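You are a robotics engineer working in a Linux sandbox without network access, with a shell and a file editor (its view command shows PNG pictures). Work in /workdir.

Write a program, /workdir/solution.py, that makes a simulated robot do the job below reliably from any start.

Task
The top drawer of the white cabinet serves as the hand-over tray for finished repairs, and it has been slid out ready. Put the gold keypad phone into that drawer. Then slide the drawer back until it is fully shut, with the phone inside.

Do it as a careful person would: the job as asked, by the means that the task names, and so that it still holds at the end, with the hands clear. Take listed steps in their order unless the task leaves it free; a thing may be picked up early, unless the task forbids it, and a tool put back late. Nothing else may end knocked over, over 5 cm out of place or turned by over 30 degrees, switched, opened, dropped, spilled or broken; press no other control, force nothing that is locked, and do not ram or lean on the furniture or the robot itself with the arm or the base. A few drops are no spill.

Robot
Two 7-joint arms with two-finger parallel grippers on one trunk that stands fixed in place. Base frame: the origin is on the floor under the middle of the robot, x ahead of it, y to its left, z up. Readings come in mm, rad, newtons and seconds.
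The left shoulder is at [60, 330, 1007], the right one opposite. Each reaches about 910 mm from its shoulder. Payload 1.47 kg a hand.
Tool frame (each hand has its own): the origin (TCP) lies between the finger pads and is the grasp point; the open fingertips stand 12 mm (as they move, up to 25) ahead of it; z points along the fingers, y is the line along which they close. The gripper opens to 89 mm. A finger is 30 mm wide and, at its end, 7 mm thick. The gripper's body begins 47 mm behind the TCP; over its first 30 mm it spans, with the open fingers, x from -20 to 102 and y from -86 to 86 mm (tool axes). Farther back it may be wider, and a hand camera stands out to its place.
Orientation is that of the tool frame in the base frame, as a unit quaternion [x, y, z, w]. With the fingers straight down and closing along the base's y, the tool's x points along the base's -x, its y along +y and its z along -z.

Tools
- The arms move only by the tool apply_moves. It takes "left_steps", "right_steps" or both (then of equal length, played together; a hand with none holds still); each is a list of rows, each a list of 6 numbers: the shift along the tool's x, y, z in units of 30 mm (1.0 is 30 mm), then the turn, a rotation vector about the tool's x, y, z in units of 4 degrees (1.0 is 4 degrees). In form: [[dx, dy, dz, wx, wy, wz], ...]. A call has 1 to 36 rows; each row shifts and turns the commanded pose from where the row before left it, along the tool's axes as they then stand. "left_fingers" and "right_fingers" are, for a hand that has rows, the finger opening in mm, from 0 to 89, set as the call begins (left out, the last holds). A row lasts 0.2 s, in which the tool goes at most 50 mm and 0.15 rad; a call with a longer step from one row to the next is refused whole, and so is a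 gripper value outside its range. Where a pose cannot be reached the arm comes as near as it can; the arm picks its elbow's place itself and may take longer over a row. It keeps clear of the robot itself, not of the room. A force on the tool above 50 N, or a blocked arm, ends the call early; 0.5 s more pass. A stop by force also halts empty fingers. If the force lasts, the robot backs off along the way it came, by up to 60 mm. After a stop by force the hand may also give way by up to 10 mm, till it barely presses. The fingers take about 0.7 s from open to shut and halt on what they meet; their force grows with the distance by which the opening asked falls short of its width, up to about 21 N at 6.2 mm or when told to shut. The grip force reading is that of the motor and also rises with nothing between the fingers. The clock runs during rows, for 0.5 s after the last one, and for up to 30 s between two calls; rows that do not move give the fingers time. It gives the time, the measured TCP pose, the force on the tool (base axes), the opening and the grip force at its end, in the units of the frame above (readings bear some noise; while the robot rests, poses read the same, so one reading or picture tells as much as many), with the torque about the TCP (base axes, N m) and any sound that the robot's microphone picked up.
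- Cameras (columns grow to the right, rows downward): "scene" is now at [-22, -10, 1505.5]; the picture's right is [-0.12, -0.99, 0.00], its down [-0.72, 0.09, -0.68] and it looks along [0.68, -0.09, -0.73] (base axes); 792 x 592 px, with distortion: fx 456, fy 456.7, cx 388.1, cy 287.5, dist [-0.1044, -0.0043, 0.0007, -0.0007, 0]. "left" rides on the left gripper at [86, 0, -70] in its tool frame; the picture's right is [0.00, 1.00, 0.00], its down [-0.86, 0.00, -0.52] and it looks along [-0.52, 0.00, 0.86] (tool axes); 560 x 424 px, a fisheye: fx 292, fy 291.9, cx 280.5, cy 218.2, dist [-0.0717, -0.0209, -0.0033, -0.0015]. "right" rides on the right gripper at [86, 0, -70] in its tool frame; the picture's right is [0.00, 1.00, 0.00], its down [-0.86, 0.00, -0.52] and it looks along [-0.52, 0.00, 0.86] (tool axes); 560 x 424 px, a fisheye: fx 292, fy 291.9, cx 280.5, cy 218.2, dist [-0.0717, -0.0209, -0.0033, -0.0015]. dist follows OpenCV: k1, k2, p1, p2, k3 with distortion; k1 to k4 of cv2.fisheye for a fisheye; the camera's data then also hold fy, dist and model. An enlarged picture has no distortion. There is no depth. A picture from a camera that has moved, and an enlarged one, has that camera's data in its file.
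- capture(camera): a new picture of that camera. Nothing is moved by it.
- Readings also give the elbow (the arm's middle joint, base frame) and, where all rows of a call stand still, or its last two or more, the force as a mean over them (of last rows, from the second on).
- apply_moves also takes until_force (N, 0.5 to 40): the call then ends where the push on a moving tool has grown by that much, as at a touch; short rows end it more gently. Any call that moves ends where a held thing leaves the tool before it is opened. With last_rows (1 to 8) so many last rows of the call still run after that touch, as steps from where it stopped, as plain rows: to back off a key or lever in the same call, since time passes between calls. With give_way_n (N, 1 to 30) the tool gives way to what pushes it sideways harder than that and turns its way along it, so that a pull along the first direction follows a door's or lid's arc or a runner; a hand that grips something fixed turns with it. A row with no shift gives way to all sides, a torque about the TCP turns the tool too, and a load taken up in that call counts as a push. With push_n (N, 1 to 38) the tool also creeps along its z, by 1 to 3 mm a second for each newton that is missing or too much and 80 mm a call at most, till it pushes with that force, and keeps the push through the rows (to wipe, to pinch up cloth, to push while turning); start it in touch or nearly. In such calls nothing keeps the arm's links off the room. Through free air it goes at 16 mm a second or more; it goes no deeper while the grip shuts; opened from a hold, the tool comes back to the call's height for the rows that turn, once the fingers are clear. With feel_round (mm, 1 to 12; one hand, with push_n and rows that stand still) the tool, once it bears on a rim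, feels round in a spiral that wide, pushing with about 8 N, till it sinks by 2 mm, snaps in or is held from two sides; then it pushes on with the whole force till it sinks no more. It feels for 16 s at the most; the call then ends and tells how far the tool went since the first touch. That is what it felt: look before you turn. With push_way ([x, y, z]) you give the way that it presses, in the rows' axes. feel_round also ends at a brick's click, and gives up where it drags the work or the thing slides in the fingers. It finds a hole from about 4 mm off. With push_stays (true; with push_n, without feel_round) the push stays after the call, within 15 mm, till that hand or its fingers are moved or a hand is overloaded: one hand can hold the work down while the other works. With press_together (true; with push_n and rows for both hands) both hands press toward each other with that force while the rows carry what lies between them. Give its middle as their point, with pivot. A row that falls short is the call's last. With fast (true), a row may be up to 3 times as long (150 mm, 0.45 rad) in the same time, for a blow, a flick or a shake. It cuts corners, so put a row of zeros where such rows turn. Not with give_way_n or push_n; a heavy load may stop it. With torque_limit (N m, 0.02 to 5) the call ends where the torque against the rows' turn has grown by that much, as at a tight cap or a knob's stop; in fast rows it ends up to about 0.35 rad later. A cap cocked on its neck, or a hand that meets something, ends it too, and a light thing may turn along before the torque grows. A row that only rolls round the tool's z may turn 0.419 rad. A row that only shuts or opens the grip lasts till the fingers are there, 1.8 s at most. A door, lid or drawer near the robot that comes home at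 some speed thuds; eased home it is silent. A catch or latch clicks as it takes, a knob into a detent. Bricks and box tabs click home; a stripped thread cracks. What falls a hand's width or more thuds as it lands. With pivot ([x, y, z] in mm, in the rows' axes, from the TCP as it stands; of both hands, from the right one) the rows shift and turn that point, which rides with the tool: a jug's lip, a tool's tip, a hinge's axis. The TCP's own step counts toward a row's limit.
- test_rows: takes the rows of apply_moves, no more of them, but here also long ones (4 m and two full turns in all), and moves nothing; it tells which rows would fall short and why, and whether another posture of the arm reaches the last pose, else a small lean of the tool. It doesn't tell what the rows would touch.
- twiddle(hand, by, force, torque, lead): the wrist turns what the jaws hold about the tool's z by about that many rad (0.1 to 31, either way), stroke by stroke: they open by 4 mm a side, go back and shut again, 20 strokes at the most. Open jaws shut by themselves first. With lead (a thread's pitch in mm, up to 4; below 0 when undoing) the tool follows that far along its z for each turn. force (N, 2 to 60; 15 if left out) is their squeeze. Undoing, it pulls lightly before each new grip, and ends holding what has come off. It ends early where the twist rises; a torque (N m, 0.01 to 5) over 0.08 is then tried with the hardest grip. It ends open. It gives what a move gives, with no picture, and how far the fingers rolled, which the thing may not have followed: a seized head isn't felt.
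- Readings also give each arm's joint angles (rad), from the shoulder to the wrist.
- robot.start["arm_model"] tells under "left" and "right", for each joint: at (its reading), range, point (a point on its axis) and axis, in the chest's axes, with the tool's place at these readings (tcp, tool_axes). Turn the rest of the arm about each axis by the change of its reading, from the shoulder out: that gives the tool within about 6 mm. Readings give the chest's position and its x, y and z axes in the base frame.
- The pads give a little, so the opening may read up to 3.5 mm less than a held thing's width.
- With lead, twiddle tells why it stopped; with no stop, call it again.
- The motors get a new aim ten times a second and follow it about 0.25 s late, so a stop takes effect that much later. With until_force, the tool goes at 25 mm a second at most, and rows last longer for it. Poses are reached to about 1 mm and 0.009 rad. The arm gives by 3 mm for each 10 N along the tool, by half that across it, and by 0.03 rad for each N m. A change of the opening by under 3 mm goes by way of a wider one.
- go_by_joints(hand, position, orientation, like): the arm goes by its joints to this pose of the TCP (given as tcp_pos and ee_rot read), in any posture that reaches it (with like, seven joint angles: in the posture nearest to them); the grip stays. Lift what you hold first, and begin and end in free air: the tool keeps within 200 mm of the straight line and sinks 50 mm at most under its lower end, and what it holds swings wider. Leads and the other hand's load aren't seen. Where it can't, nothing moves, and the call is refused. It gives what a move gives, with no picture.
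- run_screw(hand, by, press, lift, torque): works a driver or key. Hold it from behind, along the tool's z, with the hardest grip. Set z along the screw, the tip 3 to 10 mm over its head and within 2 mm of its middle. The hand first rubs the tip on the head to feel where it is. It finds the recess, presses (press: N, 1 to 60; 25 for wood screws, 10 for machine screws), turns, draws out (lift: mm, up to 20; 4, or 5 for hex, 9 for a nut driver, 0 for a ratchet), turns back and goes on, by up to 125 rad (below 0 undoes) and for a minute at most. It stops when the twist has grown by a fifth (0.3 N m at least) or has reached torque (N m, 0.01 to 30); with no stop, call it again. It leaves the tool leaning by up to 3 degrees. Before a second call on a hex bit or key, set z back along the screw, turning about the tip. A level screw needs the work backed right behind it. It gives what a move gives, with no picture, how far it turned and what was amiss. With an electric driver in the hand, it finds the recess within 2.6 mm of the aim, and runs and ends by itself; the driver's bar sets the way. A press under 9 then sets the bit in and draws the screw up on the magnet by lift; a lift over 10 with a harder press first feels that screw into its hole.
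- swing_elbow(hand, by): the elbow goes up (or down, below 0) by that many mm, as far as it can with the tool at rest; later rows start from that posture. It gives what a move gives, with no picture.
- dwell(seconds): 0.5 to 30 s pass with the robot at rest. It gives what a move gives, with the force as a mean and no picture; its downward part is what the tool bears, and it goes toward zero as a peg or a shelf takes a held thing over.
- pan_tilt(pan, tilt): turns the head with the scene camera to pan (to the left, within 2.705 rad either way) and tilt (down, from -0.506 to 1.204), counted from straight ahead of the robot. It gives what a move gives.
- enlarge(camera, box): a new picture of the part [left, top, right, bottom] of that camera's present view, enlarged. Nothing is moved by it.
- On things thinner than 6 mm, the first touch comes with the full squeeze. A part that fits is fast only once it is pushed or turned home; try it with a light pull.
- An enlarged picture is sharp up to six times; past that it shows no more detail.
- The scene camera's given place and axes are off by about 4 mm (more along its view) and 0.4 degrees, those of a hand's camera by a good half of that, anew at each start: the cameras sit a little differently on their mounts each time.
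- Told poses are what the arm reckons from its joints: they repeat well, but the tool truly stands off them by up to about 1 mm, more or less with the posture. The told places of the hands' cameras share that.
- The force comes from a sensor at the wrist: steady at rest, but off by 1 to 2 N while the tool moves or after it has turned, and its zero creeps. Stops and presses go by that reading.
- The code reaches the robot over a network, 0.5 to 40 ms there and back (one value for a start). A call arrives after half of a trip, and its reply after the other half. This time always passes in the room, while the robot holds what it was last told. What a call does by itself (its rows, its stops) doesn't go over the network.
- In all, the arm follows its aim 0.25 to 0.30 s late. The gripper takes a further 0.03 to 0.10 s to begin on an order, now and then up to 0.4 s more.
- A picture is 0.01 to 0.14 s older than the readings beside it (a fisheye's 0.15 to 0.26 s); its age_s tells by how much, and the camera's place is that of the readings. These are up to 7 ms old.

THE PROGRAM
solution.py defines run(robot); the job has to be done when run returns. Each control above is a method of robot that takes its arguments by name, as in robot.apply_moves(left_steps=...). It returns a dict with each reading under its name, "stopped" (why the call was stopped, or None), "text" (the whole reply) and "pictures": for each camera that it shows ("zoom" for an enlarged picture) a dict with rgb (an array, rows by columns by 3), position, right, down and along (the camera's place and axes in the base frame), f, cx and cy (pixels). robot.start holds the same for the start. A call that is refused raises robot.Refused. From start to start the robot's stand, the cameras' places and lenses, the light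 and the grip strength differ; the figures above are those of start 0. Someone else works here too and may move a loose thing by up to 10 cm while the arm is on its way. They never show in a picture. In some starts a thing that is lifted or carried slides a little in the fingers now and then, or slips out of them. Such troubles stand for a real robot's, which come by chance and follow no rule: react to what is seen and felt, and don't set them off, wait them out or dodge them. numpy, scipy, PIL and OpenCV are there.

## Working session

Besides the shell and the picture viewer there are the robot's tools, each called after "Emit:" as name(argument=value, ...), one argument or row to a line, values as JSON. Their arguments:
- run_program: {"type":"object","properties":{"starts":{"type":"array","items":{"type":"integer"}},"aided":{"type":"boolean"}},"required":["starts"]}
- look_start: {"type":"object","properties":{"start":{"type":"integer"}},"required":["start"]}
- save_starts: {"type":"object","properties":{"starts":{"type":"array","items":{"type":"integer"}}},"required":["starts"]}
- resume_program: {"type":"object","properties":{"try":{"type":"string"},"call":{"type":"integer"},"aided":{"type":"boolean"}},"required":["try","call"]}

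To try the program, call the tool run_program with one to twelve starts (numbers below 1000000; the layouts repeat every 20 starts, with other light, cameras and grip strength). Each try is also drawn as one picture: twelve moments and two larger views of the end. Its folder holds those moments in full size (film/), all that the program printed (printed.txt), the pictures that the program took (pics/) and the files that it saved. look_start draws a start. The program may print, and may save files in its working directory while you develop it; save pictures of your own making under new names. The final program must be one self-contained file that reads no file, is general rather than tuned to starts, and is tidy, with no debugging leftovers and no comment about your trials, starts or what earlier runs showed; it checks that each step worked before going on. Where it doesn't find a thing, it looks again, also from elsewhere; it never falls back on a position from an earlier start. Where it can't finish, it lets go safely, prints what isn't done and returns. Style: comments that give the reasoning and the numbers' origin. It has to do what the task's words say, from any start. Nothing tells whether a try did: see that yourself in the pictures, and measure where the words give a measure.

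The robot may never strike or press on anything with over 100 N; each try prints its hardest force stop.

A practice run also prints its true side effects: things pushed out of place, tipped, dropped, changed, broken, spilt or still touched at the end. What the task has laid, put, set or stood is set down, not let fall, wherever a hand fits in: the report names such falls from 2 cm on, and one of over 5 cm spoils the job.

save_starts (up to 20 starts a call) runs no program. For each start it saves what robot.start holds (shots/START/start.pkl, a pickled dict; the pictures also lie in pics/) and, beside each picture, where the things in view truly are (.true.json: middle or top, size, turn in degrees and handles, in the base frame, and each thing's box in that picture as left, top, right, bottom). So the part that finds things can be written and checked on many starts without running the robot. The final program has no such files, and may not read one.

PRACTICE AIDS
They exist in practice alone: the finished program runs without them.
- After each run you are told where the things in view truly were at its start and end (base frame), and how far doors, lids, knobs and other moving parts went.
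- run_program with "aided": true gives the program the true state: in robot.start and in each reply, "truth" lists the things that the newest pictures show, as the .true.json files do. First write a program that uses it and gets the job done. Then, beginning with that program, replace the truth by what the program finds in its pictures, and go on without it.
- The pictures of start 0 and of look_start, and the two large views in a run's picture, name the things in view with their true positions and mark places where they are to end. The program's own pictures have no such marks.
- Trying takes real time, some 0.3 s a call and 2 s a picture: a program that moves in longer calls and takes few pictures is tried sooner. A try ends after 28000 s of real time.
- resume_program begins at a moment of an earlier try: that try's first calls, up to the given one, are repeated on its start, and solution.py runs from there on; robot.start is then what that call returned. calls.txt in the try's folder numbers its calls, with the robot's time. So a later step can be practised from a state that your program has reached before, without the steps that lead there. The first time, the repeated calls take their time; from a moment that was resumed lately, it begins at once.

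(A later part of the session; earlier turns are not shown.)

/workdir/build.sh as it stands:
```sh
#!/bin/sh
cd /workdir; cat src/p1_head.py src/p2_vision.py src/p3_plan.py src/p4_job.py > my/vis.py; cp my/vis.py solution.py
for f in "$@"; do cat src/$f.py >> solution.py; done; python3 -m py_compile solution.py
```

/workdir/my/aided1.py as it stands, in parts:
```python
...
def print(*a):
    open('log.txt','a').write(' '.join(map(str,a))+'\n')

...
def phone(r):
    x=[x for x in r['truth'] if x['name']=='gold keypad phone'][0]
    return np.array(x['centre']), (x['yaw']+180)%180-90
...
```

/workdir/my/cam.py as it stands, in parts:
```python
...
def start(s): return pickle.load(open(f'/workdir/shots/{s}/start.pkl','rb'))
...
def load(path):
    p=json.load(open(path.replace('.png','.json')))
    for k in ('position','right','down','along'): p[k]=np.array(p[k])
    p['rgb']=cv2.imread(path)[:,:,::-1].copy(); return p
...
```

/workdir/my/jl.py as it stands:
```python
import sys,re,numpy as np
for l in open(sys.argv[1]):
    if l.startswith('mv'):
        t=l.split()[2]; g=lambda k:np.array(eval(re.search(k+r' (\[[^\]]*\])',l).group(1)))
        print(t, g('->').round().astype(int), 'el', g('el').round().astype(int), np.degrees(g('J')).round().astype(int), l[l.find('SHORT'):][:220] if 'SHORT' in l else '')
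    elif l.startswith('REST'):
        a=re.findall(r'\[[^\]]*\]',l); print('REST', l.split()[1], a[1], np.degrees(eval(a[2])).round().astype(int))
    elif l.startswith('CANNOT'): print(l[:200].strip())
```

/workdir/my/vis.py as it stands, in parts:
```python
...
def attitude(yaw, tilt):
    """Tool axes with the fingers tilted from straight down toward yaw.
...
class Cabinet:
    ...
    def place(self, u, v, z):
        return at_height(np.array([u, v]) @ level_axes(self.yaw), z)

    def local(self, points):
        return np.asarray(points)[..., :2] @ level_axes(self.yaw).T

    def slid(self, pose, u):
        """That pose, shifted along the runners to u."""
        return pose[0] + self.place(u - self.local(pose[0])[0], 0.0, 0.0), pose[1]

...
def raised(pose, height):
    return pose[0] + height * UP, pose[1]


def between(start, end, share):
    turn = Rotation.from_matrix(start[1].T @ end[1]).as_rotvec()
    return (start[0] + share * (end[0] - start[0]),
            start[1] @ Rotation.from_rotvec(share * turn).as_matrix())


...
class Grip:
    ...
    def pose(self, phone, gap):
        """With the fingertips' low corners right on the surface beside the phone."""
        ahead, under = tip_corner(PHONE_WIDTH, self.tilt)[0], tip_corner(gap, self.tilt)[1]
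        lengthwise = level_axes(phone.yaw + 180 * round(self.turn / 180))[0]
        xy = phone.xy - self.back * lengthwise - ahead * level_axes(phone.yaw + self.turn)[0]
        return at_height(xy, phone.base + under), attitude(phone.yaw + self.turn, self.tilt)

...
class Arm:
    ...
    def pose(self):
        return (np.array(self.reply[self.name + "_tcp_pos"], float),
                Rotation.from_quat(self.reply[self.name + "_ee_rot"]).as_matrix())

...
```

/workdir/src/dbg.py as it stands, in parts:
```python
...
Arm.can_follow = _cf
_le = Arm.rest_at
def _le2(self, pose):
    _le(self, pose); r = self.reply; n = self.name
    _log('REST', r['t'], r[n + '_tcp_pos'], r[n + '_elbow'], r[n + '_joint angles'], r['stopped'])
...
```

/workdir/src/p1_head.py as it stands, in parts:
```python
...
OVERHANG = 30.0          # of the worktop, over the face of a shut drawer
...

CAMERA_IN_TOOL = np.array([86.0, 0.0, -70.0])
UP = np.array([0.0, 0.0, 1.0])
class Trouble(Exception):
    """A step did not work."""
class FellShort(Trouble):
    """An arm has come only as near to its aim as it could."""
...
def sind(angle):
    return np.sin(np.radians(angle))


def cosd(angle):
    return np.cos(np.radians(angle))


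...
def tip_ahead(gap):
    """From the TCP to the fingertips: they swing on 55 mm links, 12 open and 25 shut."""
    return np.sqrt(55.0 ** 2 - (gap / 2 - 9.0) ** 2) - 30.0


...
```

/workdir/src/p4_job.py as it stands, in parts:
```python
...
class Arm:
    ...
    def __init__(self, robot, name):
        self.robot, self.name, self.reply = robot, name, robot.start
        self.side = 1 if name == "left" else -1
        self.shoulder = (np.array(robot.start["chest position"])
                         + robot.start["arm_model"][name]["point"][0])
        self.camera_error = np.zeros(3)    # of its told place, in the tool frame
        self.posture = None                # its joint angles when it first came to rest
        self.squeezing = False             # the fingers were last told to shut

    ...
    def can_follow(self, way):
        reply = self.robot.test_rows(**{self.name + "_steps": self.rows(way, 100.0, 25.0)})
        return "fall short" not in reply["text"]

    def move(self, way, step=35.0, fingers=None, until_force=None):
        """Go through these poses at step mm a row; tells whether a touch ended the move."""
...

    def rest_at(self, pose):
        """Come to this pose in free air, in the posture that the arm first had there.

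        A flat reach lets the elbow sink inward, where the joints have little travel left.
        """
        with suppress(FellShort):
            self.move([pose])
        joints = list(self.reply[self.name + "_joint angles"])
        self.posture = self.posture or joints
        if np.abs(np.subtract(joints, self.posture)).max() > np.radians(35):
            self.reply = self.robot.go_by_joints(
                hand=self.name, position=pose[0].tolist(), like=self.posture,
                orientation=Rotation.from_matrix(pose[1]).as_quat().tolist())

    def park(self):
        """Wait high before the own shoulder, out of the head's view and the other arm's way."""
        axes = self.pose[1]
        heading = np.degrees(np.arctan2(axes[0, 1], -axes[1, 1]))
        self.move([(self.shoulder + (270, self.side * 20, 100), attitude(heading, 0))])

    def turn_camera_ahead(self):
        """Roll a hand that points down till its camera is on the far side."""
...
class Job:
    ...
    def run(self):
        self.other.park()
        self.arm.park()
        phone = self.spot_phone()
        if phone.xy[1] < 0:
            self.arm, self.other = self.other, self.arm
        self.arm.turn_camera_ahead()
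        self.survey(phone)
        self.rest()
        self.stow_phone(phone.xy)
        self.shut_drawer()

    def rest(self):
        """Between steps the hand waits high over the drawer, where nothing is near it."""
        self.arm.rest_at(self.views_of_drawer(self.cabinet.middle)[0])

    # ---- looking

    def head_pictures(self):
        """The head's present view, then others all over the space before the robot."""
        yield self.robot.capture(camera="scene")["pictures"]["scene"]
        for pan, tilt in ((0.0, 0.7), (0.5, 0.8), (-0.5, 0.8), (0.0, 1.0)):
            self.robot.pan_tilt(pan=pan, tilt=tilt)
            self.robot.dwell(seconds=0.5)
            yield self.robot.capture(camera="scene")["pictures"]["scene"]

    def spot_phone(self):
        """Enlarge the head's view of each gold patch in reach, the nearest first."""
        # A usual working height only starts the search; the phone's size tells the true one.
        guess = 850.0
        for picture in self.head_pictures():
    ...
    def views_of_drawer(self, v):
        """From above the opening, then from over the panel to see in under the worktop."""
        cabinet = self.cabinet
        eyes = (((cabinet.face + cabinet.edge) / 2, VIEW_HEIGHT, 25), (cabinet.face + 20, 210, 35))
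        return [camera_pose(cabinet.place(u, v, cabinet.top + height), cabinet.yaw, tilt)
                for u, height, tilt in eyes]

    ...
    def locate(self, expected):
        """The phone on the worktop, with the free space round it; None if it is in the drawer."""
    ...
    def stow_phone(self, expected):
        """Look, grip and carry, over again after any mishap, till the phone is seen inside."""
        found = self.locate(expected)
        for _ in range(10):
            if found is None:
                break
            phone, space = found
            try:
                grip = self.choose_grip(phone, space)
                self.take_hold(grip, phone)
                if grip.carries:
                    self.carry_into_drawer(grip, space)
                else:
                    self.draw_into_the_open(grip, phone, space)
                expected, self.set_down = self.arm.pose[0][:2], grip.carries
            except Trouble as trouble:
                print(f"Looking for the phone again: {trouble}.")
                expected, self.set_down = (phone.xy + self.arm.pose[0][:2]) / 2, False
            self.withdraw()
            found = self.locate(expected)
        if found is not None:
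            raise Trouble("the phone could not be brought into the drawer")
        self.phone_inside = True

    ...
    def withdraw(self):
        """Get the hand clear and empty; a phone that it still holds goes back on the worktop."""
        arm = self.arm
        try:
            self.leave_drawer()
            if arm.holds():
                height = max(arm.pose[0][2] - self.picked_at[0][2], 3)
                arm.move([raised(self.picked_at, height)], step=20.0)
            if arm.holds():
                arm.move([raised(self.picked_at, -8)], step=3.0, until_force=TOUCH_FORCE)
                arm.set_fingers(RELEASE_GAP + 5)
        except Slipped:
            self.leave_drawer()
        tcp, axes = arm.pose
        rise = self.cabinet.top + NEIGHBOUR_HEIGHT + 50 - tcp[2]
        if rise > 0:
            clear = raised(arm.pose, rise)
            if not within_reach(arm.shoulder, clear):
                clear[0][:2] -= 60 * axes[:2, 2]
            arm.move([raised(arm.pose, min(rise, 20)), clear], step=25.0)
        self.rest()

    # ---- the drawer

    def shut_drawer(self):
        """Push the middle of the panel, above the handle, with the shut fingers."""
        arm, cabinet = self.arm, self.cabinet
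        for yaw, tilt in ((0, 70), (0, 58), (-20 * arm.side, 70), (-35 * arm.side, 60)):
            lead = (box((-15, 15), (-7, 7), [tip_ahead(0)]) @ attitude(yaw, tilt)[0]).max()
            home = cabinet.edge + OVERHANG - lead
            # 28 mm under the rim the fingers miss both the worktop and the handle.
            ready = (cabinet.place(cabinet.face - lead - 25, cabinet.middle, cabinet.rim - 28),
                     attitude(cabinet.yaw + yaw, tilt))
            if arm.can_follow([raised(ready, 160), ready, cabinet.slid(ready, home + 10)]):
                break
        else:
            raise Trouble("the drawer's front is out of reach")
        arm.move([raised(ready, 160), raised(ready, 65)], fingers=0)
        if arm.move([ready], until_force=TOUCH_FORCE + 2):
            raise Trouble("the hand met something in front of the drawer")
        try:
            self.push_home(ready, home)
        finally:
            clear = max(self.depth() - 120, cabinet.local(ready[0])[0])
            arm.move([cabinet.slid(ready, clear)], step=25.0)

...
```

Emit:
run_program(
  starts=[30,35],
)

```text
start 30: the program crashed; ended at 86 s after 57 calls; force stops 0; side effects: none; picture: runs/017_start30/film.png
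truly, at the start (base frame, mm): gold keypad phone middle [738.0, 60.0, 876.0], turned -90.0 degrees; top spares cabinet drawer inside top [686.0, 90.0, 728.0], turned -90.0 degrees; top spares cabinet drawer middle [622.0, 90.0, 744.0], slid to 200.0 (shut 0.0, open 445.0); parcel scale tare button middle [664.0, 225.0, 889.0], slid to -0.0 (shut 0.0, open 2.0); nylon pry stick middle [526.0, 210.0, 731.0], turned -82.0 degrees; yellow dead cell tub middle [710.0, -125.0, 900.0], turned -90.0 degrees; insulating tape middle [550.0, -70.0, 738.0], turned -90.0 degrees; parcel scale middle [750.0, 280.0, 879.0], turned -90.0 degrees; marker pen middle [600.0, 210.0, 737.0], turned -85.0 degrees
truly, at the end (base frame, mm): gold keypad phone middle [562.0, 46.0, 734.0], turned -138.0 degrees; top spares cabinet drawer inside top [686.0, 90.0, 728.0], turned -90.0 degrees; top spares cabinet drawer middle [622.0, 90.0, 744.0], slid to 200.0 (shut 0.0, open 445.0); phone hash key middle [518.0, 73.0, 740.0], slid to -0.0 (shut 0.0, open 1.0); phone nine key middle [524.0, 66.0, 740.0], slid to -0.0 (shut 0.0, open 1.0); phone zero key middle [529.0, 83.0, 740.0], slid to -0.0 (shut 0.0, open 1.0); phone six key middle [530.0, 59.0, 740.0], slid to -0.0 (shut 0.0, open 1.0); phone eight key middle [535.0, 76.0, 740.0], slid to -0.0 (shut 0.0, open 1.0); phone star key middle [540.0, 92.0, 740.0], slid to -0.0 (shut 0.0, open 1.0); phone three key middle [537.0, 52.0, 740.0], slid to -0.0 (shut 0.0, open 1.0); phone five key middle [541.0, 69.0, 740.0], slid to -0.0 (shut 0.0, open 1.0); phone seven key middle [546.0, 85.0, 740.0], slid to -0.0 (shut 0.0, open 1.0); phone two key middle [547.0, 62.0, 740.0], slid to -0.0 (shut 0.0, open 1.0); phone end key middle [545.0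, 43.0, 740.0], slid to -0.0 (shut 0.0, open 1.0); phone four key middle [552.0, 79.0, 740.0], slid to -0.0 (shut 0.0, open 1.0); phone one key middle [558.0, 72.0, 740.0], slid to -0.0 (shut 0.0, open 1.0)
truly, parts that move: top spares cabinet drawer slides from 0 (shut) to 445 (open) mm: 200 at the start, 200 to 200 on the way, 200 at the end; parcel scale tare button slides from 0 (shut) to 2 (open) mm: -0 at the start, -0 to -0 on the way, -0 at the end; phone zero key slides from 0 (shut) to 1 (open) mm: -0 at the start, -0 to -0 on the way, -0 at the end; phone hash key slides from 0 (shut) to 1 (open) mm: -0 at the start, -0 to -0 on the way, -0 at the end; phone star key slides from 0 (shut) to 1 (open) mm: -0 at the start, -0 to -0 on the way, -0 at the end; phone eight key slides from 0 (shut) to 1 (open) mm: -0 at the start, -0 to -0 on the way, -0 at the end; phone nine key slides from 0 (shut) to 1 (open) mm: -0 at the start, -0 to -0 on the way, -0 at the end; phone seven key slides from 0 (shut) to 1 (open) mm: -0 at the start, -0 to -0 on the way, -0 at the end
Traceback (most recent call last):
  File "solution.py", line 1292, in run
    job.run()
    ~~~~~~~^^
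  File "solution.py", line 965, in run
    self.shut_drawer()
    ~~~~~~~~~~~~~~~~^^
  File "solution.py", line 1258, in shut_drawer
    self.push_home(ready, home)
    ~~~~~~~~~~~~~~^^^^^^^^^^^^^
  File "solution.py", line 1272, in push_home
    push(home - 15, 5.0, 15.0)
    ~~~~^^^^^^^^^^^^^^^^^^^^^^
  File "solution.py", line 1269, in push
    return self.arm.move([self.cabinet.slid(ready, depth)], step, until_force=force)
           ~~~~~~~~~~~~~^^^^^^^^^^^^^^^^^^^^^^^^^^^^^^^^^^^^^^^^^^^^^^^^^^^^^^^^^^^^
TypeError: _mv() takes 2 positional arguments but 3 were given

start 35: the program crashed; ended at 85 s after 56 calls; force stops 0; side effects: none; picture: runs/017_start35/film.png
truly, at the start (base frame, mm): gold keypad phone middle [738.0, -40.0, 876.0], turned -90.0 degrees; top spares cabinet drawer inside top [686.0, -10.0, 728.0], turned -90.0 degrees; top spares cabinet drawer middle [622.0, -10.0, 744.0], slid to 200.0 (shut 0.0, open 445.0); yellow dead cell tub middle [710.0, -225.0, 900.0], turned -90.0 degrees; insulating tape middle [550.0, -170.0, 738.0], turned -90.0 degrees; parcel scale tare button middle [664.0, 125.0, 889.0], slid to -0.0 (shut 0.0, open 2.0)
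truly, at the end (base frame, mm): gold keypad phone middle [561.0, -37.0, 734.0], turned -43.0 degrees; top spares cabinet drawer inside top [686.0, -10.0, 728.0], turned -90.0 degrees; top spares cabinet drawer middle [622.0, -10.0, 744.0], slid to 200.0 (shut 0.0, open 445.0); phone star key middle [517.0, -63.0, 740.0], slid to -0.0 (shut 0.0, open 1.0); phone seven key middle [523.0, -56.0, 740.0], slid to -0.0 (shut 0.0, open 1.0); phone four key middle [529.0, -50.0, 740.0], slid to -0.0 (shut 0.0, open 1.0); phone one key middle [536.0, -43.0, 740.0], slid to -0.0 (shut 0.0, open 1.0); phone zero key middle [528.0, -73.0, 740.0], slid to -0.0 (shut 0.0, open 1.0); phone eight key middle [534.0, -66.0, 740.0], slid to -0.0 (shut 0.0, open 1.0); phone call key middle [544.0, -34.0, 740.0], slid to -0.0 (shut 0.0, open 1.0); phone five key middle [540.0, -60.0, 740.0], slid to -0.0 (shut 0.0, open 1.0); phone two key middle [546.0, -53.0, 740.0], slid to -0.0 (shut 0.0, open 1.0); phone hash key middle [538.0, -83.0, 740.0], slid to -0.0 (shut 0.0, open 1.0); phone nine key middle [544.0, -76.0, 740.0], slid to -0.0 (shut 0.0, open 1.0); phone ok key middle [555.0, -44.0, 740.0], slid to -0.0 (shut 0.0, open 1.0); phone six key middle [551.0, -70.0, 740.0], slid to -0.0 (shut 0.0, open 1.0)
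truly, parts that move: top spares cabinet drawer slides from 0 (shut) to 445 (open) mm: 200 at the start, 200 to 200 on the way, 200 at the end; parcel scale tare button slides from 0 (shut) to 2 (open) mm: -0 at the start, -0 to -0 on the way, -0 at the end; phone hash key slides from 0 (shut) to 1 (open) mm: -0 at the start, -0 to -0 on the way, -0 at the end; phone zero key slides from 0 (shut) to 1 (open) mm: -0 at the start, -0 to -0 on the way, -0 at the end; phone star key slides from 0 (shut) to 1 (open) mm: -0 at the start, -0 to -0 on the way, -0 at the end; phone nine key slides from 0 (shut) to 1 (open) mm: -0 at the start, -0 to -0 on the way, -0 at the end; phone eight key slides from 0 (shut) to 1 (open) mm: -0 at the start, -0 to -0 on the way, -0 at the end; phone seven key slides from 0 (shut) to 1 (open) mm: -0 at the start, -0 to -0 on the way, -0 at the end
Traceback (most recent call last):
  File "solution.py", line 1292, in run
    job.run()
    ~~~~~~~^^
  File "solution.py", line 965, in run
    self.shut_drawer()
    ~~~~~~~~~~~~~~~~^^
  File "solution.py", line 1258, in shut_drawer
    self.push_home(ready, home)
    ~~~~~~~~~~~~~~^^^^^^^^^^^^^
  File "solution.py", line 1272, in push_home
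    push(home - 15, 5.0, 15.0)
    ~~~~^^^^^^^^^^^^^^^^^^^^^^
  File "solution.py", line 1269, in push
    return self.arm.move([self.cabinet.slid(ready, depth)], step, until_force=force)
           ~~~~~~~~~~~~~^^^^^^^^^^^^^^^^^^^^^^^^^^^^^^^^^^^^^^^^^^^^^^^^^^^^^^^^^^^^
TypeError: _mv() takes 2 positional arguments but 3 were given
```

```bash
cd /workdir && for s in 30 35; do python3 my/jl.py runs/017_start$s/log.txt | tr -s ' '; echo; done; python3 - <<'EOF'
import pickle,glob,numpy as np
for f in sorted(glob.glob('/workdir/shots/*/start.pkl'))[:20:3]:
    s=pickle.load(open(f,'rb')); print([np.degrees(s[n+'_joint angles']).round().astype(int).tolist() for n in ('left','right')])
print(s['arm_model']['left'])
EOF
```

```text
2.2 [ 330 -350 1106] el [ -57 -478 1237] [ 44 -48 -28 127 -21 97 -158] 
3.6 [ 329 351 1107] el [ 17 569 1180] [ 72 -63 -36 125 -34 109 -138] 
10.2 [ 330 350 1106] el [ -83 388 1262] [ 17 -41 -14 128 -9 93 7] 
13.8 [ 525 55 1034] el [ 90 306 1302] [ 24 -3 11 116 -18 47 45] 
16.1 [ 624 53 1034] el [ 167 279 1280] [ 22 13 9 97 -20 49 41] 
20.8 [ 639 90 1033] el [ 177 307 1280] [ 4 14 17 98 11 48 -36] 
24.1 [ 570 54 1030] el [ 126 294 1295] [ 18 5 14 109 -20 47 43] 
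26.6 [ 430 53 1030] el [ 16 330 1301] [ 23 -17 19 131 -14 48 50] 
28.8 [ 360 53 1030] el [ -35 356 1288] [ 27 -28 21 138 -11 51 53] 
31.7 [ 464 93 1030] el [ 22 331 1302] [ 21 -17 14 131 -14 46 43] 
REST 31.7 [22.1, 331.1, 1302.1] [ 21 -17 14 131 -14 46 43]
34.1 [ 624 53 1032] el [ 168 283 1280] [ 18 13 13 98 -21 48 42] 
37.0 [734 61 969] el [ 237 260 1236] [ 21 30 4 91 -39 27 53] 
41.5 [735 62 917] el [ 250 252 1222] [ 22 34 0 93 -43 21 58] 
45.4 [735 61 893] el [ 256 244 1214] [ 24 36 -2 93 -45 19 62] 
46.1 [733 61 896] el [ 253 243 1216] [ 25 35 -3 94 -45 19 63] 
47.9 [733 61 896] el [ 253 243 1216] [ 25 35 -3 93 -45 19 63] 
50.3 [733 62 912] el [ 249 247 1221] [ 24 34 -1 93 -43 21 61] 
53.2 [510 50 912] el [ 163 382 1282] [-53 18 77 142 -34 -2 5] 
59.7 [558 50 774] el [ 269 316 1219] [ -2 35 23 133 -22 -21 -11] 
61.7 [559 51 760] el [ 278 315 1209] [ -1 38 22 132 -22 -23 -12] 
63.1 [558 51 760] el [ 278 314 1209] [ -1 38 22 132 -22 -23 -12] 
64.2 [558 51 760] el [ 278 317 1209] [ -2 38 23 131 -23 -22 -12] 
69.2 [511 50 912] el [ 162 380 1282] [-53 18 77 142 -35 -2 5] 
70.6 [511 51 984] el [ 135 426 1278] [-76 25 105 138 -36 13 6] 
72.8 [ 463 92 1028] el [ 79 402 1295] [-101 21 142 130 -37 53 60] 
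REST 76.3 [19.8, 330.0, 1302.1] [ 19 -17 15 131 -14 45 43]
77.3 [ 464 50 1030] el [ 43 318 1304] [ 20 -12 19 126 -16 47 49] 
82.0 [374 91 863] el [-183 165 1055] [-24 -81 90 164 -59 -13 145] 
85.6 [373 92 798] el [-182 156 1007] [-26 -87 107 162 -41 -15 144] 
86.4 [375 92 799] el [-181 156 1002] [-26 -88 107 163 -41 -16 144] 

1.6 [ 330 -351 1107] el [ -12 -544 1201] [ 64 -58 -35 125 -30 105 -145] 
3.3 [ 329 350 1107] el [ -39 511 1221] [ 54 -52 -32 126 -25 100 -152] 
10.1 [ 330 -350 1107] el [ -83 -363 1266] [ 10 -40 -9 127 -6 92 3] 
13.6 [ 524 -48 1032] el [ 90 -303 1302] [ 14 -3 21 116 -18 46 46] 
16.0 [ 624 -48 1028] el [ 175 -285 1278] [ 13 15 19 97 -23 50 43] 
19.9 [ 640 -85 1031] el [ 184 -318 1277] [ -6 15 29 98 6 47 -33] 
24.0 [ 572 -47 1032] el [ 132 -296 1294] [ 10 6 24 107 -21 48 45] 
26.6 [ 432 -48 1034] el [ 12 -319 1301] [ 15 -18 26 129 -12 48 48] 
28.8 [ 362 -48 1032] el [ -44 -342 1286] [ 20 -29 28 138 -6 51 50] 
31.8 [ 464 -10 1033] el [ 64 -301 1303] [ 12 -7 31 119 -18 50 53] 
REST 31.8 [64.2, -300.9, 1303.0] [ 12 -7 31 119 -18 50 53]
33.6 [ 625 -48 1032] el [ 178 -291 1278] [ 8 15 25 97 -26 50 45] 
37.2 [735 -41 973] el [ 248 -268 1229] [ 14 32 14 87 -47 32 58] 
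40.9 [732 -40 921] el [ 258 -261 1218] [ 17 35 11 90 -52 26 65] 
45.0 [732 -39 895] el [ 266 -256 1209] [ 18 37 9 90 -54 24 67] 
45.8 [733 -42 898] el [ 265 -256 1210] [ 18 37 8 90 -54 24 67] 
47.5 [733 -41 898] el [ 265 -255 1210] [ 18 37 8 90 -54 25 68] 
49.8 [733 -41 913] el [ 261 -258 1215] [ 18 36 9 90 -53 26 66] 
52.8 [510 -40 915] el [ 167 -381 1280] [-51 19 75 140 -39 -1 9] 
59.4 [558 -39 776] el [ 267 -305 1219] [ 2 35 20 131 -27 -21 -4] 
61.7 [558 -41 756] el [ 278 -298 1207] [ 4 38 17 130 -26 -24 -6] 
62.7 [557 -41 757] el [ 276 -295 1209] [ 5 38 17 130 -25 -24 -6] 
68.4 [512 -40 912] el [ 169 -381 1279] [-50 19 74 140 -39 -1 9] 
69.8 [511 -40 986] el [ 144 -428 1275] [-73 26 102 136 -38 14 9] 
72.0 [ 464 -9 1031] el [ 99 -335 1302] [-85 9 133 119 -31 53 63] 
REST 74.7 [62.9, -301.9, 1303.1] [ 12 -7 31 120 -18 49 54]
76.0 [ 463 -40 1031] el [ 42 -308 1303] [ 11 -12 28 125 -14 47 48] 
81.2 [374 -9 865] el [ 139 -264 1286] [ 15 13 55 148 -103 73 152] 
84.3 [374 -10 799] el [ 209 -226 1243] [ 23 30 47 145 -112 85 158] 
85.1 [374 -9 800] el [ 209 -225 1242] [ 23 30 47 145 -111 85 159] 

[[85, -38, -47, 117, -27, 91, -136], [47, -18, -10, 117, -3, 81, -142]]
[[67, -36, -26, 113, -15, 100, -137], [56, -21, -18, 116, -6, 84, -140]]
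[[63, -38, -24, 117, -14, 98, -138], [57, -18, -18, 112, -5, 85, -140]]
[[63, -38, -25, 121, -15, 94, -138], [56, -18, -17, 109, -5, 88, -140]]
[[84, -40, -46, 118, -28, 92, -135], [84, -23, -50, 116, -18, 80, -140]]
[[67, -23, -43, 116, -16, 81, -151], [80, -32, -46, 120, -23, 84, -139]]
[[63, -32, -24, 111, -12, 98, -139], [59, -24, -21, 120, -9, 83, -139]]
{'at': [1.10567, -0.55379, -0.41399, 1.94273, -0.21555, 1.7113, -2.42426], 'range': [[-3.05433, 3.05433], [-2.02458, 2.05949], [-3.05433, 3.05433], [-0.05236, 3.15905], [-3.05433, 3.05433], [-1.65806, 3.10669], [-3.05433, 3.05433]], 'point': [[60.0, 330.0, 0.0], [60.0, 330.0, 0.0], [-9.1, 467.7, 249.2], [28.1, 440.7, 274.5], [286.6, 237.1, 397.3], [286.6, 237.1, 397.3], [343.8, 187.2, 300.2]], 'axis': [[0.0, 0.0, -1.0], [0.8937, 0.4486, 0.0], [0.2359, -0.4701, -0.8505], [0.6647, 0.7165, -0.2116], [-0.7461, 0.651, -0.1396], [0.6574, 0.7535, 0.0002], [0.0002, -0.0005, 1.0]], 'slides': [False, False, False, False, False, False, False], 'tcp': [343.8, 187.3, 150.4], 'tool_axes': [[-1.0, 0.0, 0.0002], [0.0, 1.0, 0.0005], [-0.0002, 0.0005, -1.0]]}
```

```bash
cd /workdir && sed -i 's/depth)\], step, until_force=force)/depth)], step=step, until_force=force)/' src/p4_job.py && ./build.sh && cat > my/kin.py <<'EOF'
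import pickle,glob,numpy as np
from scipy.spatial.transform import Rotation as R
from vis import attitude, between
S=pickle.load(open(sorted(glob.glob('/workdir/shots/*/start.pkl'))[0],'rb'))
def fk(n,q):
    m=S['arm_model'][n]; Rm=np.eye(3); t=np.zeros(3); P=[];A=[]
    for p,a,q0,qi in zip(np.array(m['point']),np.array(m['axis']),m['at'],q):
        P.append(Rm@p+t); A.append(Rm@a)
        r=R.from_rotvec(a/np.linalg.norm(a)*(qi-q0)).as_matrix(); t=Rm@(p-r@p)+t; Rm=Rm@r
    c=np.array([0,0,1007.]); ax=np.array(m['tool_axes']).T
    return Rm@m['tcp']+t+c, Rm@ax, np.array(P)+c, np.array(A)
def ik(n,q,pose,it=30):
    q=np.array(q,float)
    for _ in range(it):
        p,Rm,P,A=fk(n,q); e=np.r_[(pose[0]-p)/1000,R.from_matrix(pose[1]@Rm.T).as_rotvec()*.3]
        if np.abs(e).max()<1e-4: break
        J=np.vstack([np.cross(A,(p-P)/1000).T,A.T*.3]); d=J.T@np.linalg.solve(J@J.T+1e-5*np.eye(6),e)
        q+=d*min(1,.3/np.abs(d).max())
    return q
def sv(n,q):
    p,Rm,P,A=fk(n,q); return np.linalg.svd(np.vstack([np.cross(A,(p-P)/1000).T,A.T*.3]))[1][-1]
def go(n,q,pose,k=15):
    a=fk(n,q)[:2]; m=9
    for s in np.linspace(0,1,k+1)[1:]: q=ik(n,q,between(a,pose,s)); m=min(m,sv(n,q))
    return q,m
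def show(n,q): return f"{np.degrees(q).round().astype(int).tolist()} el {fk(n,q)[2][3].round().astype(int).tolist()}"
def P(x,y,z,yaw,t): return np.array([x,y,z],float),attitude(yaw,t)
if __name__=='__main__':
  for n,y,q0 in (('left',91,[20,-12,19,126,-16,47,49]),('left',91,[-101,21,142,130,-37,53,60]),('right',-9,[11,-12,28,125,-14,47,48]),('right',-9,[-85,9,133,119,-31,53,63])):
    q=np.radians(q0); print(n,show(n,q),fk(n,q)[0].round())
    for w in (P(374,y,958,0,70),P(374,y,863,0,70),P(374,y,798,0,70),P(600,y,798,0,70)):
        q,m=go(n,q,w); print('   ',w[0],show(n,q),round(m,3))
EOF
cd my && python3 kin.py; grep -h -E "79[89]\.[0-9]?\] -> " ../runs/008_start2[0-4]/log.txt | grep -E "6.0}|10.0}" | sed -E 's/\{.*el/ el/' | cut -c1-110
```

```text
left [20, -12, 19, 126, -16, 47, 49] el [43, 318, 1304] [ 464.   51. 1029.]
    [374.  91. 958.] [-10, -60, 63, 166, -65, 4, 123] el [-171, 242, 1173] 0.047
    [374.  91. 863.] [-24, -81, 90, 165, -58, -13, 143] el [-183, 165, 1055] 0.042
    [374.  91. 798.] [-26, -89, 105, 161, -49, -16, 152] el [-181, 156, 996] 0.051
    [600.  91. 798.] [-77, -114, 93, 130, -32, -42, 141] el [51, 59, 884] 0.065
left [-101, 21, 142, 130, -37, 53, 60] el [79, 401, 1295] [ 460.   91. 1025.]
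    [374.  91. 958.] [-112, 25, 174, 163, -98, 59, 134] el [36, 404, 1294] 0.106
    [374.  91. 863.] [-111, 3, 174, 161, -108, 62, 158] el [78, 299, 1303] 0.111
    [374.  91. 798.] [-111, -14, 175, 157, -112, 65, 171] el [107, 218, 1279] 0.115
    [600.  91. 798.] [-130, -31, 163, 126, -137, 46, 170] el [197, 189, 1231] 0.11
right [11, -12, 28, 125, -14, 47, 48] el [40, -309, 1303] [ 465.  -45. 1031.]
    [374.  -9. 958.] [-15, -50, 75, 152, -59, 17, 122] el [-135, -225, 1206] 0.075
    [374.  -9. 863.] [-28, -63, 94, 150, -59, 7, 141] el [-147, -158, 1135] 0.067
    [374.  -9. 798.] [-33, -74, 105, 147, -56, 2, 150] el [-150, -131, 1076] 0.066
    [600.  -9. 798.] [-75, -102, 93, 119, -47, -27, 147] el [39, -40, 942] 0.058
right [-85, 9, 133, 119, -31, 53, 63] el [99, -337, 1302] [ 459.   -4. 1033.]
    [374.  -9. 958.] [-89, 10, 159, 149, -93, 65, 136] el [79, -331, 1304] 0.096
    [374.  -9. 863.] [-89, -9, 159, 147, -99, 61, 154] el [77, -238, 1290] 0.13
    [374.  -9. 798.] [-90, -23, 160, 143, -101, 59, 166] el [77, -172, 1259] 0.127
    [600.  -9. 798.] [-112, -40, 151, 115, -122, 38, 166] el [169, -132, 1201] 0.096
mv l 79.4 [425.6  41.3 799.4] -> [424.7, 42.2, 799.0]  el [250.1, 280.9, 1231.0]  
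mv l 92.0 [671.8  40.1 799.4] -> [650.4, 40.4, 798.8]  el [305.0, 312.9, 1175.0] click 
mv l 97.4 [375.1  90.9 799.1] -> [374.4, 91.0, 799.0]  el [75.0, 205.1, 1277.0]  
mv l 109.9 [620.7  89.4 799.1] -> [600.0, 89.0, 799.6]  el [179.1, 165.0, 1224.2] click 
mv r 76.2 [375.7  69.6 799.3] -> [375.8, 69.9, 799.5]  el [19.8, -127.0, 1221.0]  
mv r 88.8 [622.4  70.1 799.3] -> [600.1, 70.5, 799.8]  el [129.9, -79.0, 1150.0] click 
mv l 75.3 [424.7  41.  798.7] -> [425.1, 40.8, 798.9]  el [241.9, 274.2, 1236.0]  
mv l 87.9 [670.9  39.3 798.7] -> [650.2, 39.2, 798.9]  el [302.0, 305.9, 1179.0] click 
mv l 73.4 [372.3  90.8 798.6] -> [371.3, 90.2, 798.6]  el [73.0, 204.9, 1277.2]  
mv l 86.3 [618.1  86.4 798.6] -> [600.0, 85.7, 799.8]  el [180.0, 167.0, 1224.8] click 
```

```bash
cd /workdir/my && cat > k2.py <<'EOF'
from kin import *
rng=np.random.default_rng(0); lim=np.array(S['arm_model']['left']['range'])
n='left'
for y in (90,-10,-90):
  for yaw,tilt in ((0,70),(0,58),(-25,65)):
    res=[]
    for _ in range(60):
        q=ik(n,rng.uniform(lim[:,0]*.7,lim[:,1]*.7),P(374,y,960,yaw,tilt),60); q=(q+np.pi)%(2*np.pi)-np.pi
        if np.linalg.norm(fk(n,q)[0]-(374,y,960))>1: continue
        qs=[q]; m=9
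        for w in (P(374,y,798,yaw,tilt),P(610,y,798,yaw,tilt)):
            q,mm=go(n,q,w,6); qs.append(q); m=min(m,mm)
        qs=np.array(qs); mar=np.degrees(np.minimum(qs-lim[:,0],lim[:,1]-qs))[:,[0,1,2,4,5,6]].min()
        res.append((min(mar,70)+300*m,mar,m,qs))
    res.sort(key=lambda r:-r[0]); print(y,yaw,tilt)
    for r in res[:2]: print('   ',round(r[1]),round(r[2],3),show(n,r[3][0]),'->',show(n,r[3][2]))
EOF
time python3 k2.py
```

```text
90 0 70
    33 0.086 [-11, -69, 86, 171, 23, -1, 59] el [-197, 228, 1118] -> [-85, -83, 115, 132, 10, -36, 78] el [84, 33, 1018]
    31 0.089 [-11, -68, 85, 171, 19, -1, 62] el [-196, 229, 1119] -> [-85, -85, 114, 132, 8, -35, 80] el [81, 33, 1013]
90 0 58
    53 0.08 [-8, -59, 73, 167, 25, 8, 45] el [-175, 248, 1170] -> [-95, -61, 122, 131, 3, -31, 61] el [128, 64, 1122]
    50 0.088 [-6, -57, 68, 168, 7, 7, 57] el [-167, 257, 1185] -> [-92, -66, 116, 131, -8, -31, 74] el [118, 55, 1105]
90 -25 65
    28 0.058 [-30, -33, -106, -112, 2, -18, -147] el [-113, 288, 1245] -> [-114, -65, -47, -81, -17, 18, -120] el [128, 86, 1163]
    24 0.048 [-24, -49, 61, 178, -23, -42, 57] el [-109, 205, 1218] -> [-104, -82, 113, 128, -11, -69, 73] el [178, 57, 1028]
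-10 0 70
    29 0.124 [-19, -69, 88, 153, 6, 9, 75] el [-180, 190, 1114] -> [-79, -87, 111, 120, 5, -18, 86] el [51, 32, 1006]
    28 0.126 [-19, -67, 85, 153, -5, 9, 83] el [-175, 193, 1127] -> [-78, -88, 109, 120, -4, -18, 95] el [49, 33, 1001]
-10 0 58
    50 0.113 [-19, -58, 82, 150, 14, 15, 59] el [-155, 202, 1168] -> [-88, -66, 121, 119, 6, -15, 65] el [94, 49, 1099]
    49 0.104 [-19, -60, 83, 150, 20, 15, 55] el [-160, 198, 1158] -> [-88, -66, 122, 119, 12, -15, 59] el [95, 50, 1101]
-10 -25 65
    36 0.081 [-24, -49, 79, 165, -8, -28, 59] el [-116, 196, 1207] -> [-95, -80, 113, 121, -10, -54, 76] el [134, 43, 1035]
    38 0.056 [-24, -28, 92, 161, 40, -34, 12] el [-47, 226, 1265] -> [-105, -65, 131, 121, -2, -52, 49] el [172, 71, 1102]
-90 0 70
    26 0.143 [22, 77, -90, -91, 34, 111, 98] el [345, 274, 1071] -> [13, 92, -110, -60, 23, 67, 102] el [357, 314, 1016]
    26 0.143 [22, 78, -90, -91, 34, 111, 98] el [346, 274, 1068] -> [13, 92, -110, -60, 23, 68, 102] el [357, 314, 1014]
-90 0 58
    47 0.119 [-28, -51, 89, 135, -8, 21, 79] el [-115, 176, 1192] -> [-87, -69, 119, 106, -9, -2, 82] el [92, 45, 1086]
    49 0.097 [-29, -43, 89, 134, -26, 24, 92] el [-90, 189, 1222] -> [-89, -67, 119, 104, -26, -2, 97] el [99, 49, 1096]
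-90 -25 65
    44 0.098 [-30, -47, 94, 150, 16, -19, 44] el [-102, 175, 1203] -> [-96, -72, 124, 112, -2, -40, 60] el [135, 49, 1071]
    41 0.106 [-30, -49, 91, 151, 5, -19, 53] el [-107, 173, 1197] -> [-94, -75, 120, 112, -5, -40, 68] el [127, 44, 1058]
real	0m7.860s
user	0m7.985s
sys	0m0.039s
```

```bash
cd /workdir/my && cat > k3.py <<'EOF'
from kin import *
n='left'
for like in ([15,13,55,148,-103,73,152],[10,35,40,150,-110,90,150],[0,30,50,150,-100,90,140],[20,30,20,150,60,-70,-20]):
 print(like)
 for tilt in (70,):
  for x,y in ((374,90),(374,-10),(424,40),(374,-90)):
    q=ik(n,np.radians(like),P(x,y,990,0,tilt),80); out=show(n,q); m=9
    for w in (P(x,y,798,0,tilt),P(x+236,y,798,0,tilt)):
        q,mm=go(n,q,w,10); m=min(m,mm); out+=' -> '+show(n,q)
    print('  ',x,y,round(m,3),out.replace(',',''))
EOF
python3 k3.py
```

```text
[15, 13, 55, 148, -103, 73, 152]
   374 90 0.049 [16 -40 39 162 -82 30 126] el [-102 343 1257] -> [3 26 58 159 -119 86 163] el [211 277 1258] -> [-7 39 40 128 -145 64 147] el [277 322 1211]
   374 -10 0.051 [10 -20 56 145 -80 47 129] el [-18 299 1293] -> [18 37 53 142 -114 91 156] el [237 227 1223] -> [7 46 39 115 -135 68 140] el [294 269 1181]
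   424 40 0.072 [5 -23 48 148 -92 37 132] el [-23 298 1291] -> [9 31 50 147 -123 83 157] el [232 263 1241] -> [1 46 36 112 -141 60 141] el [300 295 1180]
   374 -90 0.076 [14 8 63 129 -88 72 129] el [109 269 1294] -> [32 42 47 127 -111 90 150] el [231 180 1199] -> [20 52 35 101 -128 68 136] el [292 215 1154]
[10, 35, 40, 150, -110, 90, 150]
   374 90 0.037 [14 -42 41 162 -81 28 125] el [-109 336 1252] -> [0 29 61 159 -120 88 162] el [224 285 1251] -> [-10 40 43 128 -146 65 145] el [282 332 1206]
   374 -10 0.036 [6 -21 59 145 -79 45 128] el [-27 294 1290] -> [16 38 55 142 -115 92 155] el [245 231 1218] -> [5 47 41 115 -136 69 139] el [298 275 1177]
   424 40 0.06 [1 -24 51 148 -91 34 132] el [-31 291 1288] -> [5 33 53 147 -124 85 155] el [242 271 1235] -> [-2 48 39 113 -142 62 139] el [305 304 1175]
   374 -90 0.069 [8 10 70 129 -90 74 129] el [120 272 1293] -> [29 44 49 127 -112 93 150] el [240 184 1193] -> [17 53 38 102 -129 69 135] el [298 222 1150]
[0, 30, 50, 150, -100, 90, 140]
   374 90 0.024 [11 -43 43 163 -80 26 125] el [-117 329 1246] -> [-53 -29 121 155 -106 44 179] el [-4 170 1250] -> [-98 -49 128 120 -139 28 194] el [133 96 1175]
   374 -10 0.034 [2 -25 62 145 -77 42 128] el [-42 287 1284] -> [-53 -40 123 140 -89 36 165] el [-31 135 1212] -> [-92 -58 125 107 -115 18 177] el [114 68 1137]
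   424 40 0.035 [-4 -27 55 148 -89 31 132] el [-44 280 1282] -> [1 36 57 147 -126 88 153] el [256 283 1226] -> [-5 50 43 113 -144 64 137] el [310 316 1168]
   374 -90 0.066 [0 17 80 129 -94 80 129] el [153 279 1285] -> [26 47 53 127 -114 95 149] el [253 189 1185] -> [15 55 41 102 -131 71 133] el [305 230 1144]
[20, 30, 20, 150, 60, -70, -20]
   374 90 0.085 [35 6 43 153 85 -71 -24] el [95 262 1295] -> [44 54 25 147 62 -96 6] el [236 130 1140] -> [32 54 9 119 41 -69 -11] el [281 181 1139]
   374 -10 0.094 [43 24 40 130 86 -82 -33] el [149 199 1259] -> [52 57 27 126 69 -91 -9] el [208 102 1128] -> [40 61 14 99 54 -66 -25] el [267 140 1105]
   424 40 0.095 [35 17 38 139 79 -73 -31] el [143 232 1276] -> [43 54 24 134 60 -89 -6] el [240 133 1139] -> [33 60 11 101 46 -62 -22] el [288 168 1108]
   374 -90 0.067 [51 37 38 109 84 -87 -43] el [166 147 1217] -> [58 63 28 105 72 -89 -22] el [190 78 1098] -> [47 71 17 74 64 -64 -41] el [251 106 1054]
```

```bash
cd /workdir/my && cat > k4.py <<'EOF'
from kin import *
n='left'
def null(q):
    p,Rm,P_,A=fk(n,q); return np.linalg.svd(np.vstack([np.cross(A,(p-P_)/1000).T,A.T*.3]))[2][-1]
for x,y in ((374,90),(374,-40)):
  pose=P(x,y,940,0,70); q=ik(n,np.radians([-112,25,174,163,-98,59,134]),pose,60); d=null(q); d*=-np.sign(d[2])
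  for i in range(64):
    if i%6==0:
        out=show(n,q); m=9; r=q
        for w in (P(x,y,798,0,70),P(x+236,y,798,0,70)):
            r,mm=go(n,r,w,10); m=min(m,mm); out+=' -> '+show(n,r)
        print(y,round(m,3),out.replace(',',''))
    e=null(q); d=e*np.sign(e@d); q=ik(n,q+.06*d,pose)
EOF
python3 k4.py
```

```text
90 0.109 [-112 21 174 163 -100 59 139] el [43 386 1299] -> [-110 -14 175 157 -112 65 171] el [106 218 1279] -> [-130 -33 162 124 -138 45 170] el [201 188 1227]
90 0.102 [-97 23 160 163 -101 64 138] el [69 399 1296] -> [-95 -15 160 157 -111 62 173] el [88 209 1277] -> [-118 -36 150 123 -137 40 176] el [182 159 1218]
90 0.095 [-83 26 147 163 -103 70 137] el [98 414 1290] -> [-79 -17 145 156 -109 58 174] el [66 198 1274] -> [-109 -40 140 122 -137 35 183] el [162 132 1204]
90 0.069 [-70 31 135 164 -106 78 135] el [136 430 1277] -> [-63 -23 129 156 -108 50 177] el [30 183 1264] -> [-101 -46 132 120 -138 30 190] el [144 108 1187]
90 0.03 [-59 39 124 164 -109 88 132] el [182 447 1252] -> [-1 30 62 159 -121 89 161] el [227 287 1250] -> [-10 41 43 128 -146 66 145] el [283 334 1204]
90 0.066 [-50 51 117 165 -114 99 129] el [232 462 1211] -> [-12 43 70 160 -128 101 154] el [279 328 1208] -> [-21 48 53 129 -150 71 137] el [299 375 1178]
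90 0.079 [-44 63 111 167 -121 110 123] el [276 471 1157] -> [-19 57 72 162 -137 111 146] el [316 367 1153] -> [-28 57 60 130 -154 76 130] el [311 412 1145]
90 0.082 [-40 76 107 168 -130 120 116] el [306 472 1095] -> [-24 68 71 163 -147 119 137] el [334 399 1100] -> [-33 66 65 131 -159 79 123] el [317 442 1108]
90 0.082 [-38 87 102 169 -141 129 108] el [322 468 1033] -> [-28 78 69 164 -158 123 128] el [339 424 1050] -> [-37 74 68 131 -163 82 115] el [318 465 1068]
90 0.082 [-36 97 97 171 -154 134 98] el [325 462 977] -> [-32 86 66 165 -169 126 119] el [335 445 1005] -> [-41 83 71 132 -168 84 108] el [314 484 1026]
90 0.081 [-36 106 92 171 -168 137 88] el [319 454 928] -> [-36 94 62 165 -181 127 110] el [322 463 961] -> [-44 92 73 132 -174 86 100] el [305 497 980]
-40 0.105 [-107 -2 179 140 -91 64 139] el [79 271 1298] -> [-106 -26 179 135 -99 65 160] el [110 162 1248] -> [-125 -42 168 107 -118 44 154] el [203 146 1193]
-40 0.095 [-92 -2 164 140 -90 63 139] el [76 270 1298] -> [-93 -27 165 135 -97 60 161] el [83 154 1246] -> [-115 -44 156 106 -115 38 158] el [180 124 1185]
-40 0.084 [-78 -2 150 140 -90 63 139] el [74 269 1298] -> [-80 -29 152 135 -94 54 161] el [54 146 1241] -> [-106 -48 145 105 -112 32 161] el [158 103 1173]
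-40 0.073 [-63 -3 135 140 -90 62 139] el [70 268 1298] -> [-69 -33 141 135 -91 48 161] el [23 138 1231] -> [-100 -52 136 104 -109 26 164] el [138 85 1157]
-40 0.063 [-49 -4 120 140 -89 61 139] el [64 266 1298] -> [-61 -38 131 135 -87 41 161] el [-7 131 1218] -> [-95 -57 129 104 -107 21 167] el [123 71 1140]
-40 0.056 [-35 -7 106 140 -88 58 139] el [50 262 1297] -> [-55 -42 126 135 -84 36 161] el [-30 126 1204] -> [-92 -60 125 103 -105 17 169] el [111 62 1126]
-40 0.051 [-26 -16 95 140 -83 49 138] el [7 246 1288] -> [-52 -45 123 135 -82 33 160] el [-43 124 1195] -> [-90 -63 122 103 -104 14 171] el [105 57 1117]
-40 0.039 [-24 -29 90 141 -75 37 135] el [-49 224 1263] -> [-47 -51 117 135 -77 26 159] el [-70 120 1173] -> [-87 -69 115 102 -102 8 174] el [91 46 1091]
-40 0.026 [-24 -42 88 142 -64 26 129] el [-95 204 1228] -> [-41 -62 111 137 -65 16 152] el [-108 117 1130] -> [-80 -93 96 104 -72 -16 165] el [58 33 986]
-40 0.067 [-24 -51 87 144 -51 18 121] el [-126 190 1192] -> [-37 -70 108 140 -47 9 140] el [-134 120 1090] -> [-79 -90 100 110 -47 -14 138] el [52 33 997]
-40 0.092 [-24 -59 87 146 -35 14 110] el [-146 181 1162] -> [-35 -75 109 142 -30 6 126] el [-147 124 1066] -> [-78 -89 103 113 -31 -13 122] el [50 33 1000]
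```

```bash
cd /workdir && python3 - <<'EOF'
def edit(p, pairs):
    s=open(p).read()
    for a,b in pairs:
        assert s.count(a)==1, (p, a, s.count(a))
        s=s.replace(a,b)
    open(p,'w').write(s)
edit('src/p1_head.py', [
('''CAMERA_IN_TOOL =''','''# Joint angles from the arm's model, alike for both arms, with travel left in every joint.
LOOKING_POSTURE = (15, -10, 22, 125, -15, 48, 48)      # elbow up, hand down
PUSHING_POSTURE = (-10, 45, 75, 148, -112, 100, 130)   # elbow ahead, hand nearly level

CAMERA_IN_TOOL ='''),
])
p='src/p4_job.py'; s=open(p).read()
old=s[s.index('    def rest_at'):s.index('    def park(')]
edit(p, [
(old,'''    def swing_to(self, pose, posture):
        """Go there through free air, with the joints ending near that posture if they can.

        Rows leave the elbow wherever it drifts, which may be against the trunk.
        """
        for _ in range(3):
            with suppress(self.robot.Refused):
                self.reply = self.robot.go_by_joints(
                    hand=self.name, position=pose[0].tolist(), like=np.radians(posture).tolist(),
                    orientation=Rotation.from_matrix(pose[1]).as_quat().tolist())
                if self.reply["stopped"]:
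                    raise Trouble(self.reply["stopped"])
                return
            # No way was found from here; there may be one from as near as rows get.
            with suppress(FellShort):
                self.move([pose])

'''),
('''        self.posture = None                # its joint angles when it first came to rest
''',''),
('''        self.rest()
        self.stow_phone(phone.xy)
        self.shut_drawer()

    def rest(self):
        """Between steps the hand waits high over the drawer, where nothing is near it."""
        self.arm.rest_at(self.views_of_drawer(self.cabinet.middle)[0])
''','''        self.stow_phone(phone.xy)
        try:
            self.shut_drawer()
        except FellShort:
            self.withdraw()
            self.change_hands()
            self.shut_drawer()

    def change_hands(self):
        self.unwind()
        self.arm.park()
        self.arm, self.other = self.other, self.arm
        self.arm.turn_camera_ahead()

    def unwind(self):
        """Set the arm's joints right, high over the drawer, where nothing is near the hand."""
        pose = self.views_of_drawer(self.cabinet.middle)[0]
        with suppress(FellShort):
            self.arm.move([pose])
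        self.arm.swing_to(pose, LOOKING_POSTURE)
'''),
('''            self.withdraw()
            found = self.locate(expected)
''','''            self.withdraw()
            if not self.set_down:
                self.unwind()
            found = self.locate(expected)
'''),
('''            self.arm.park()
            self.arm, self.other = self.other, self.arm
            self.arm.turn_camera_ahead()
        raise''','''            self.change_hands()
        raise'''),
('''            arm.move([raised(arm.pose, min(rise, 20)), clear], step=25.0)
        self.rest()
''','''            arm.move([raised(arm.pose, min(rise, 20)), clear], step=25.0)
'''),
])
s=open(p).read()
a=s.index('    def shut_drawer'); b=s.index('        if arm.move([ready], until_force')
s=s[:a]+'''    def shut_drawer(self):
        """Push the panel, right above its handle, with the shut fingers."""
        arm, cabinet, tilt = self.arm, self.cabinet, 70.0
        lead = tip_ahead(0) * sind(tilt) + 15 * cosd(tilt)
        home = cabinet.edge + OVERHANG - lead
        # Less than 350 mm beside the shoulder, the arm has to fold tightly to get this near.
        v = np.clip(cabinet.local(arm.shoulder)[1] - 350 * arm.side,
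                    cabinet.middle - 80, cabinet.middle + 80)
        # 28 mm under the rim the fingers miss both the worktop and the handle.
        ready = (cabinet.place(cabinet.face - lead - 25, v, cabinet.rim - 28),
                 attitude(cabinet.yaw, tilt))
        arm.swing_to(raised(ready, 190), PUSHING_POSTURE)
        if not arm.can_follow([ready, cabinet.slid(ready, home + 10)]):
            raise FellShort("the drawer's front is out of reach")
        arm.move([raised(ready, 65)], step=25.0, fingers=0)
'''+s[b:]
open(p,'w').write(s)
p='src/dbg.py'; s=open(p).read()
s=s.replace('Arm.rest_at','Arm.swing_to').replace('def _le2(self, pose):','def _le2(self, *a):').replace('_le(self, pose)','_le(self, *a)')
open(p,'w').write(s)
EOF
./build.sh dbg
```

```text
(no output)
```

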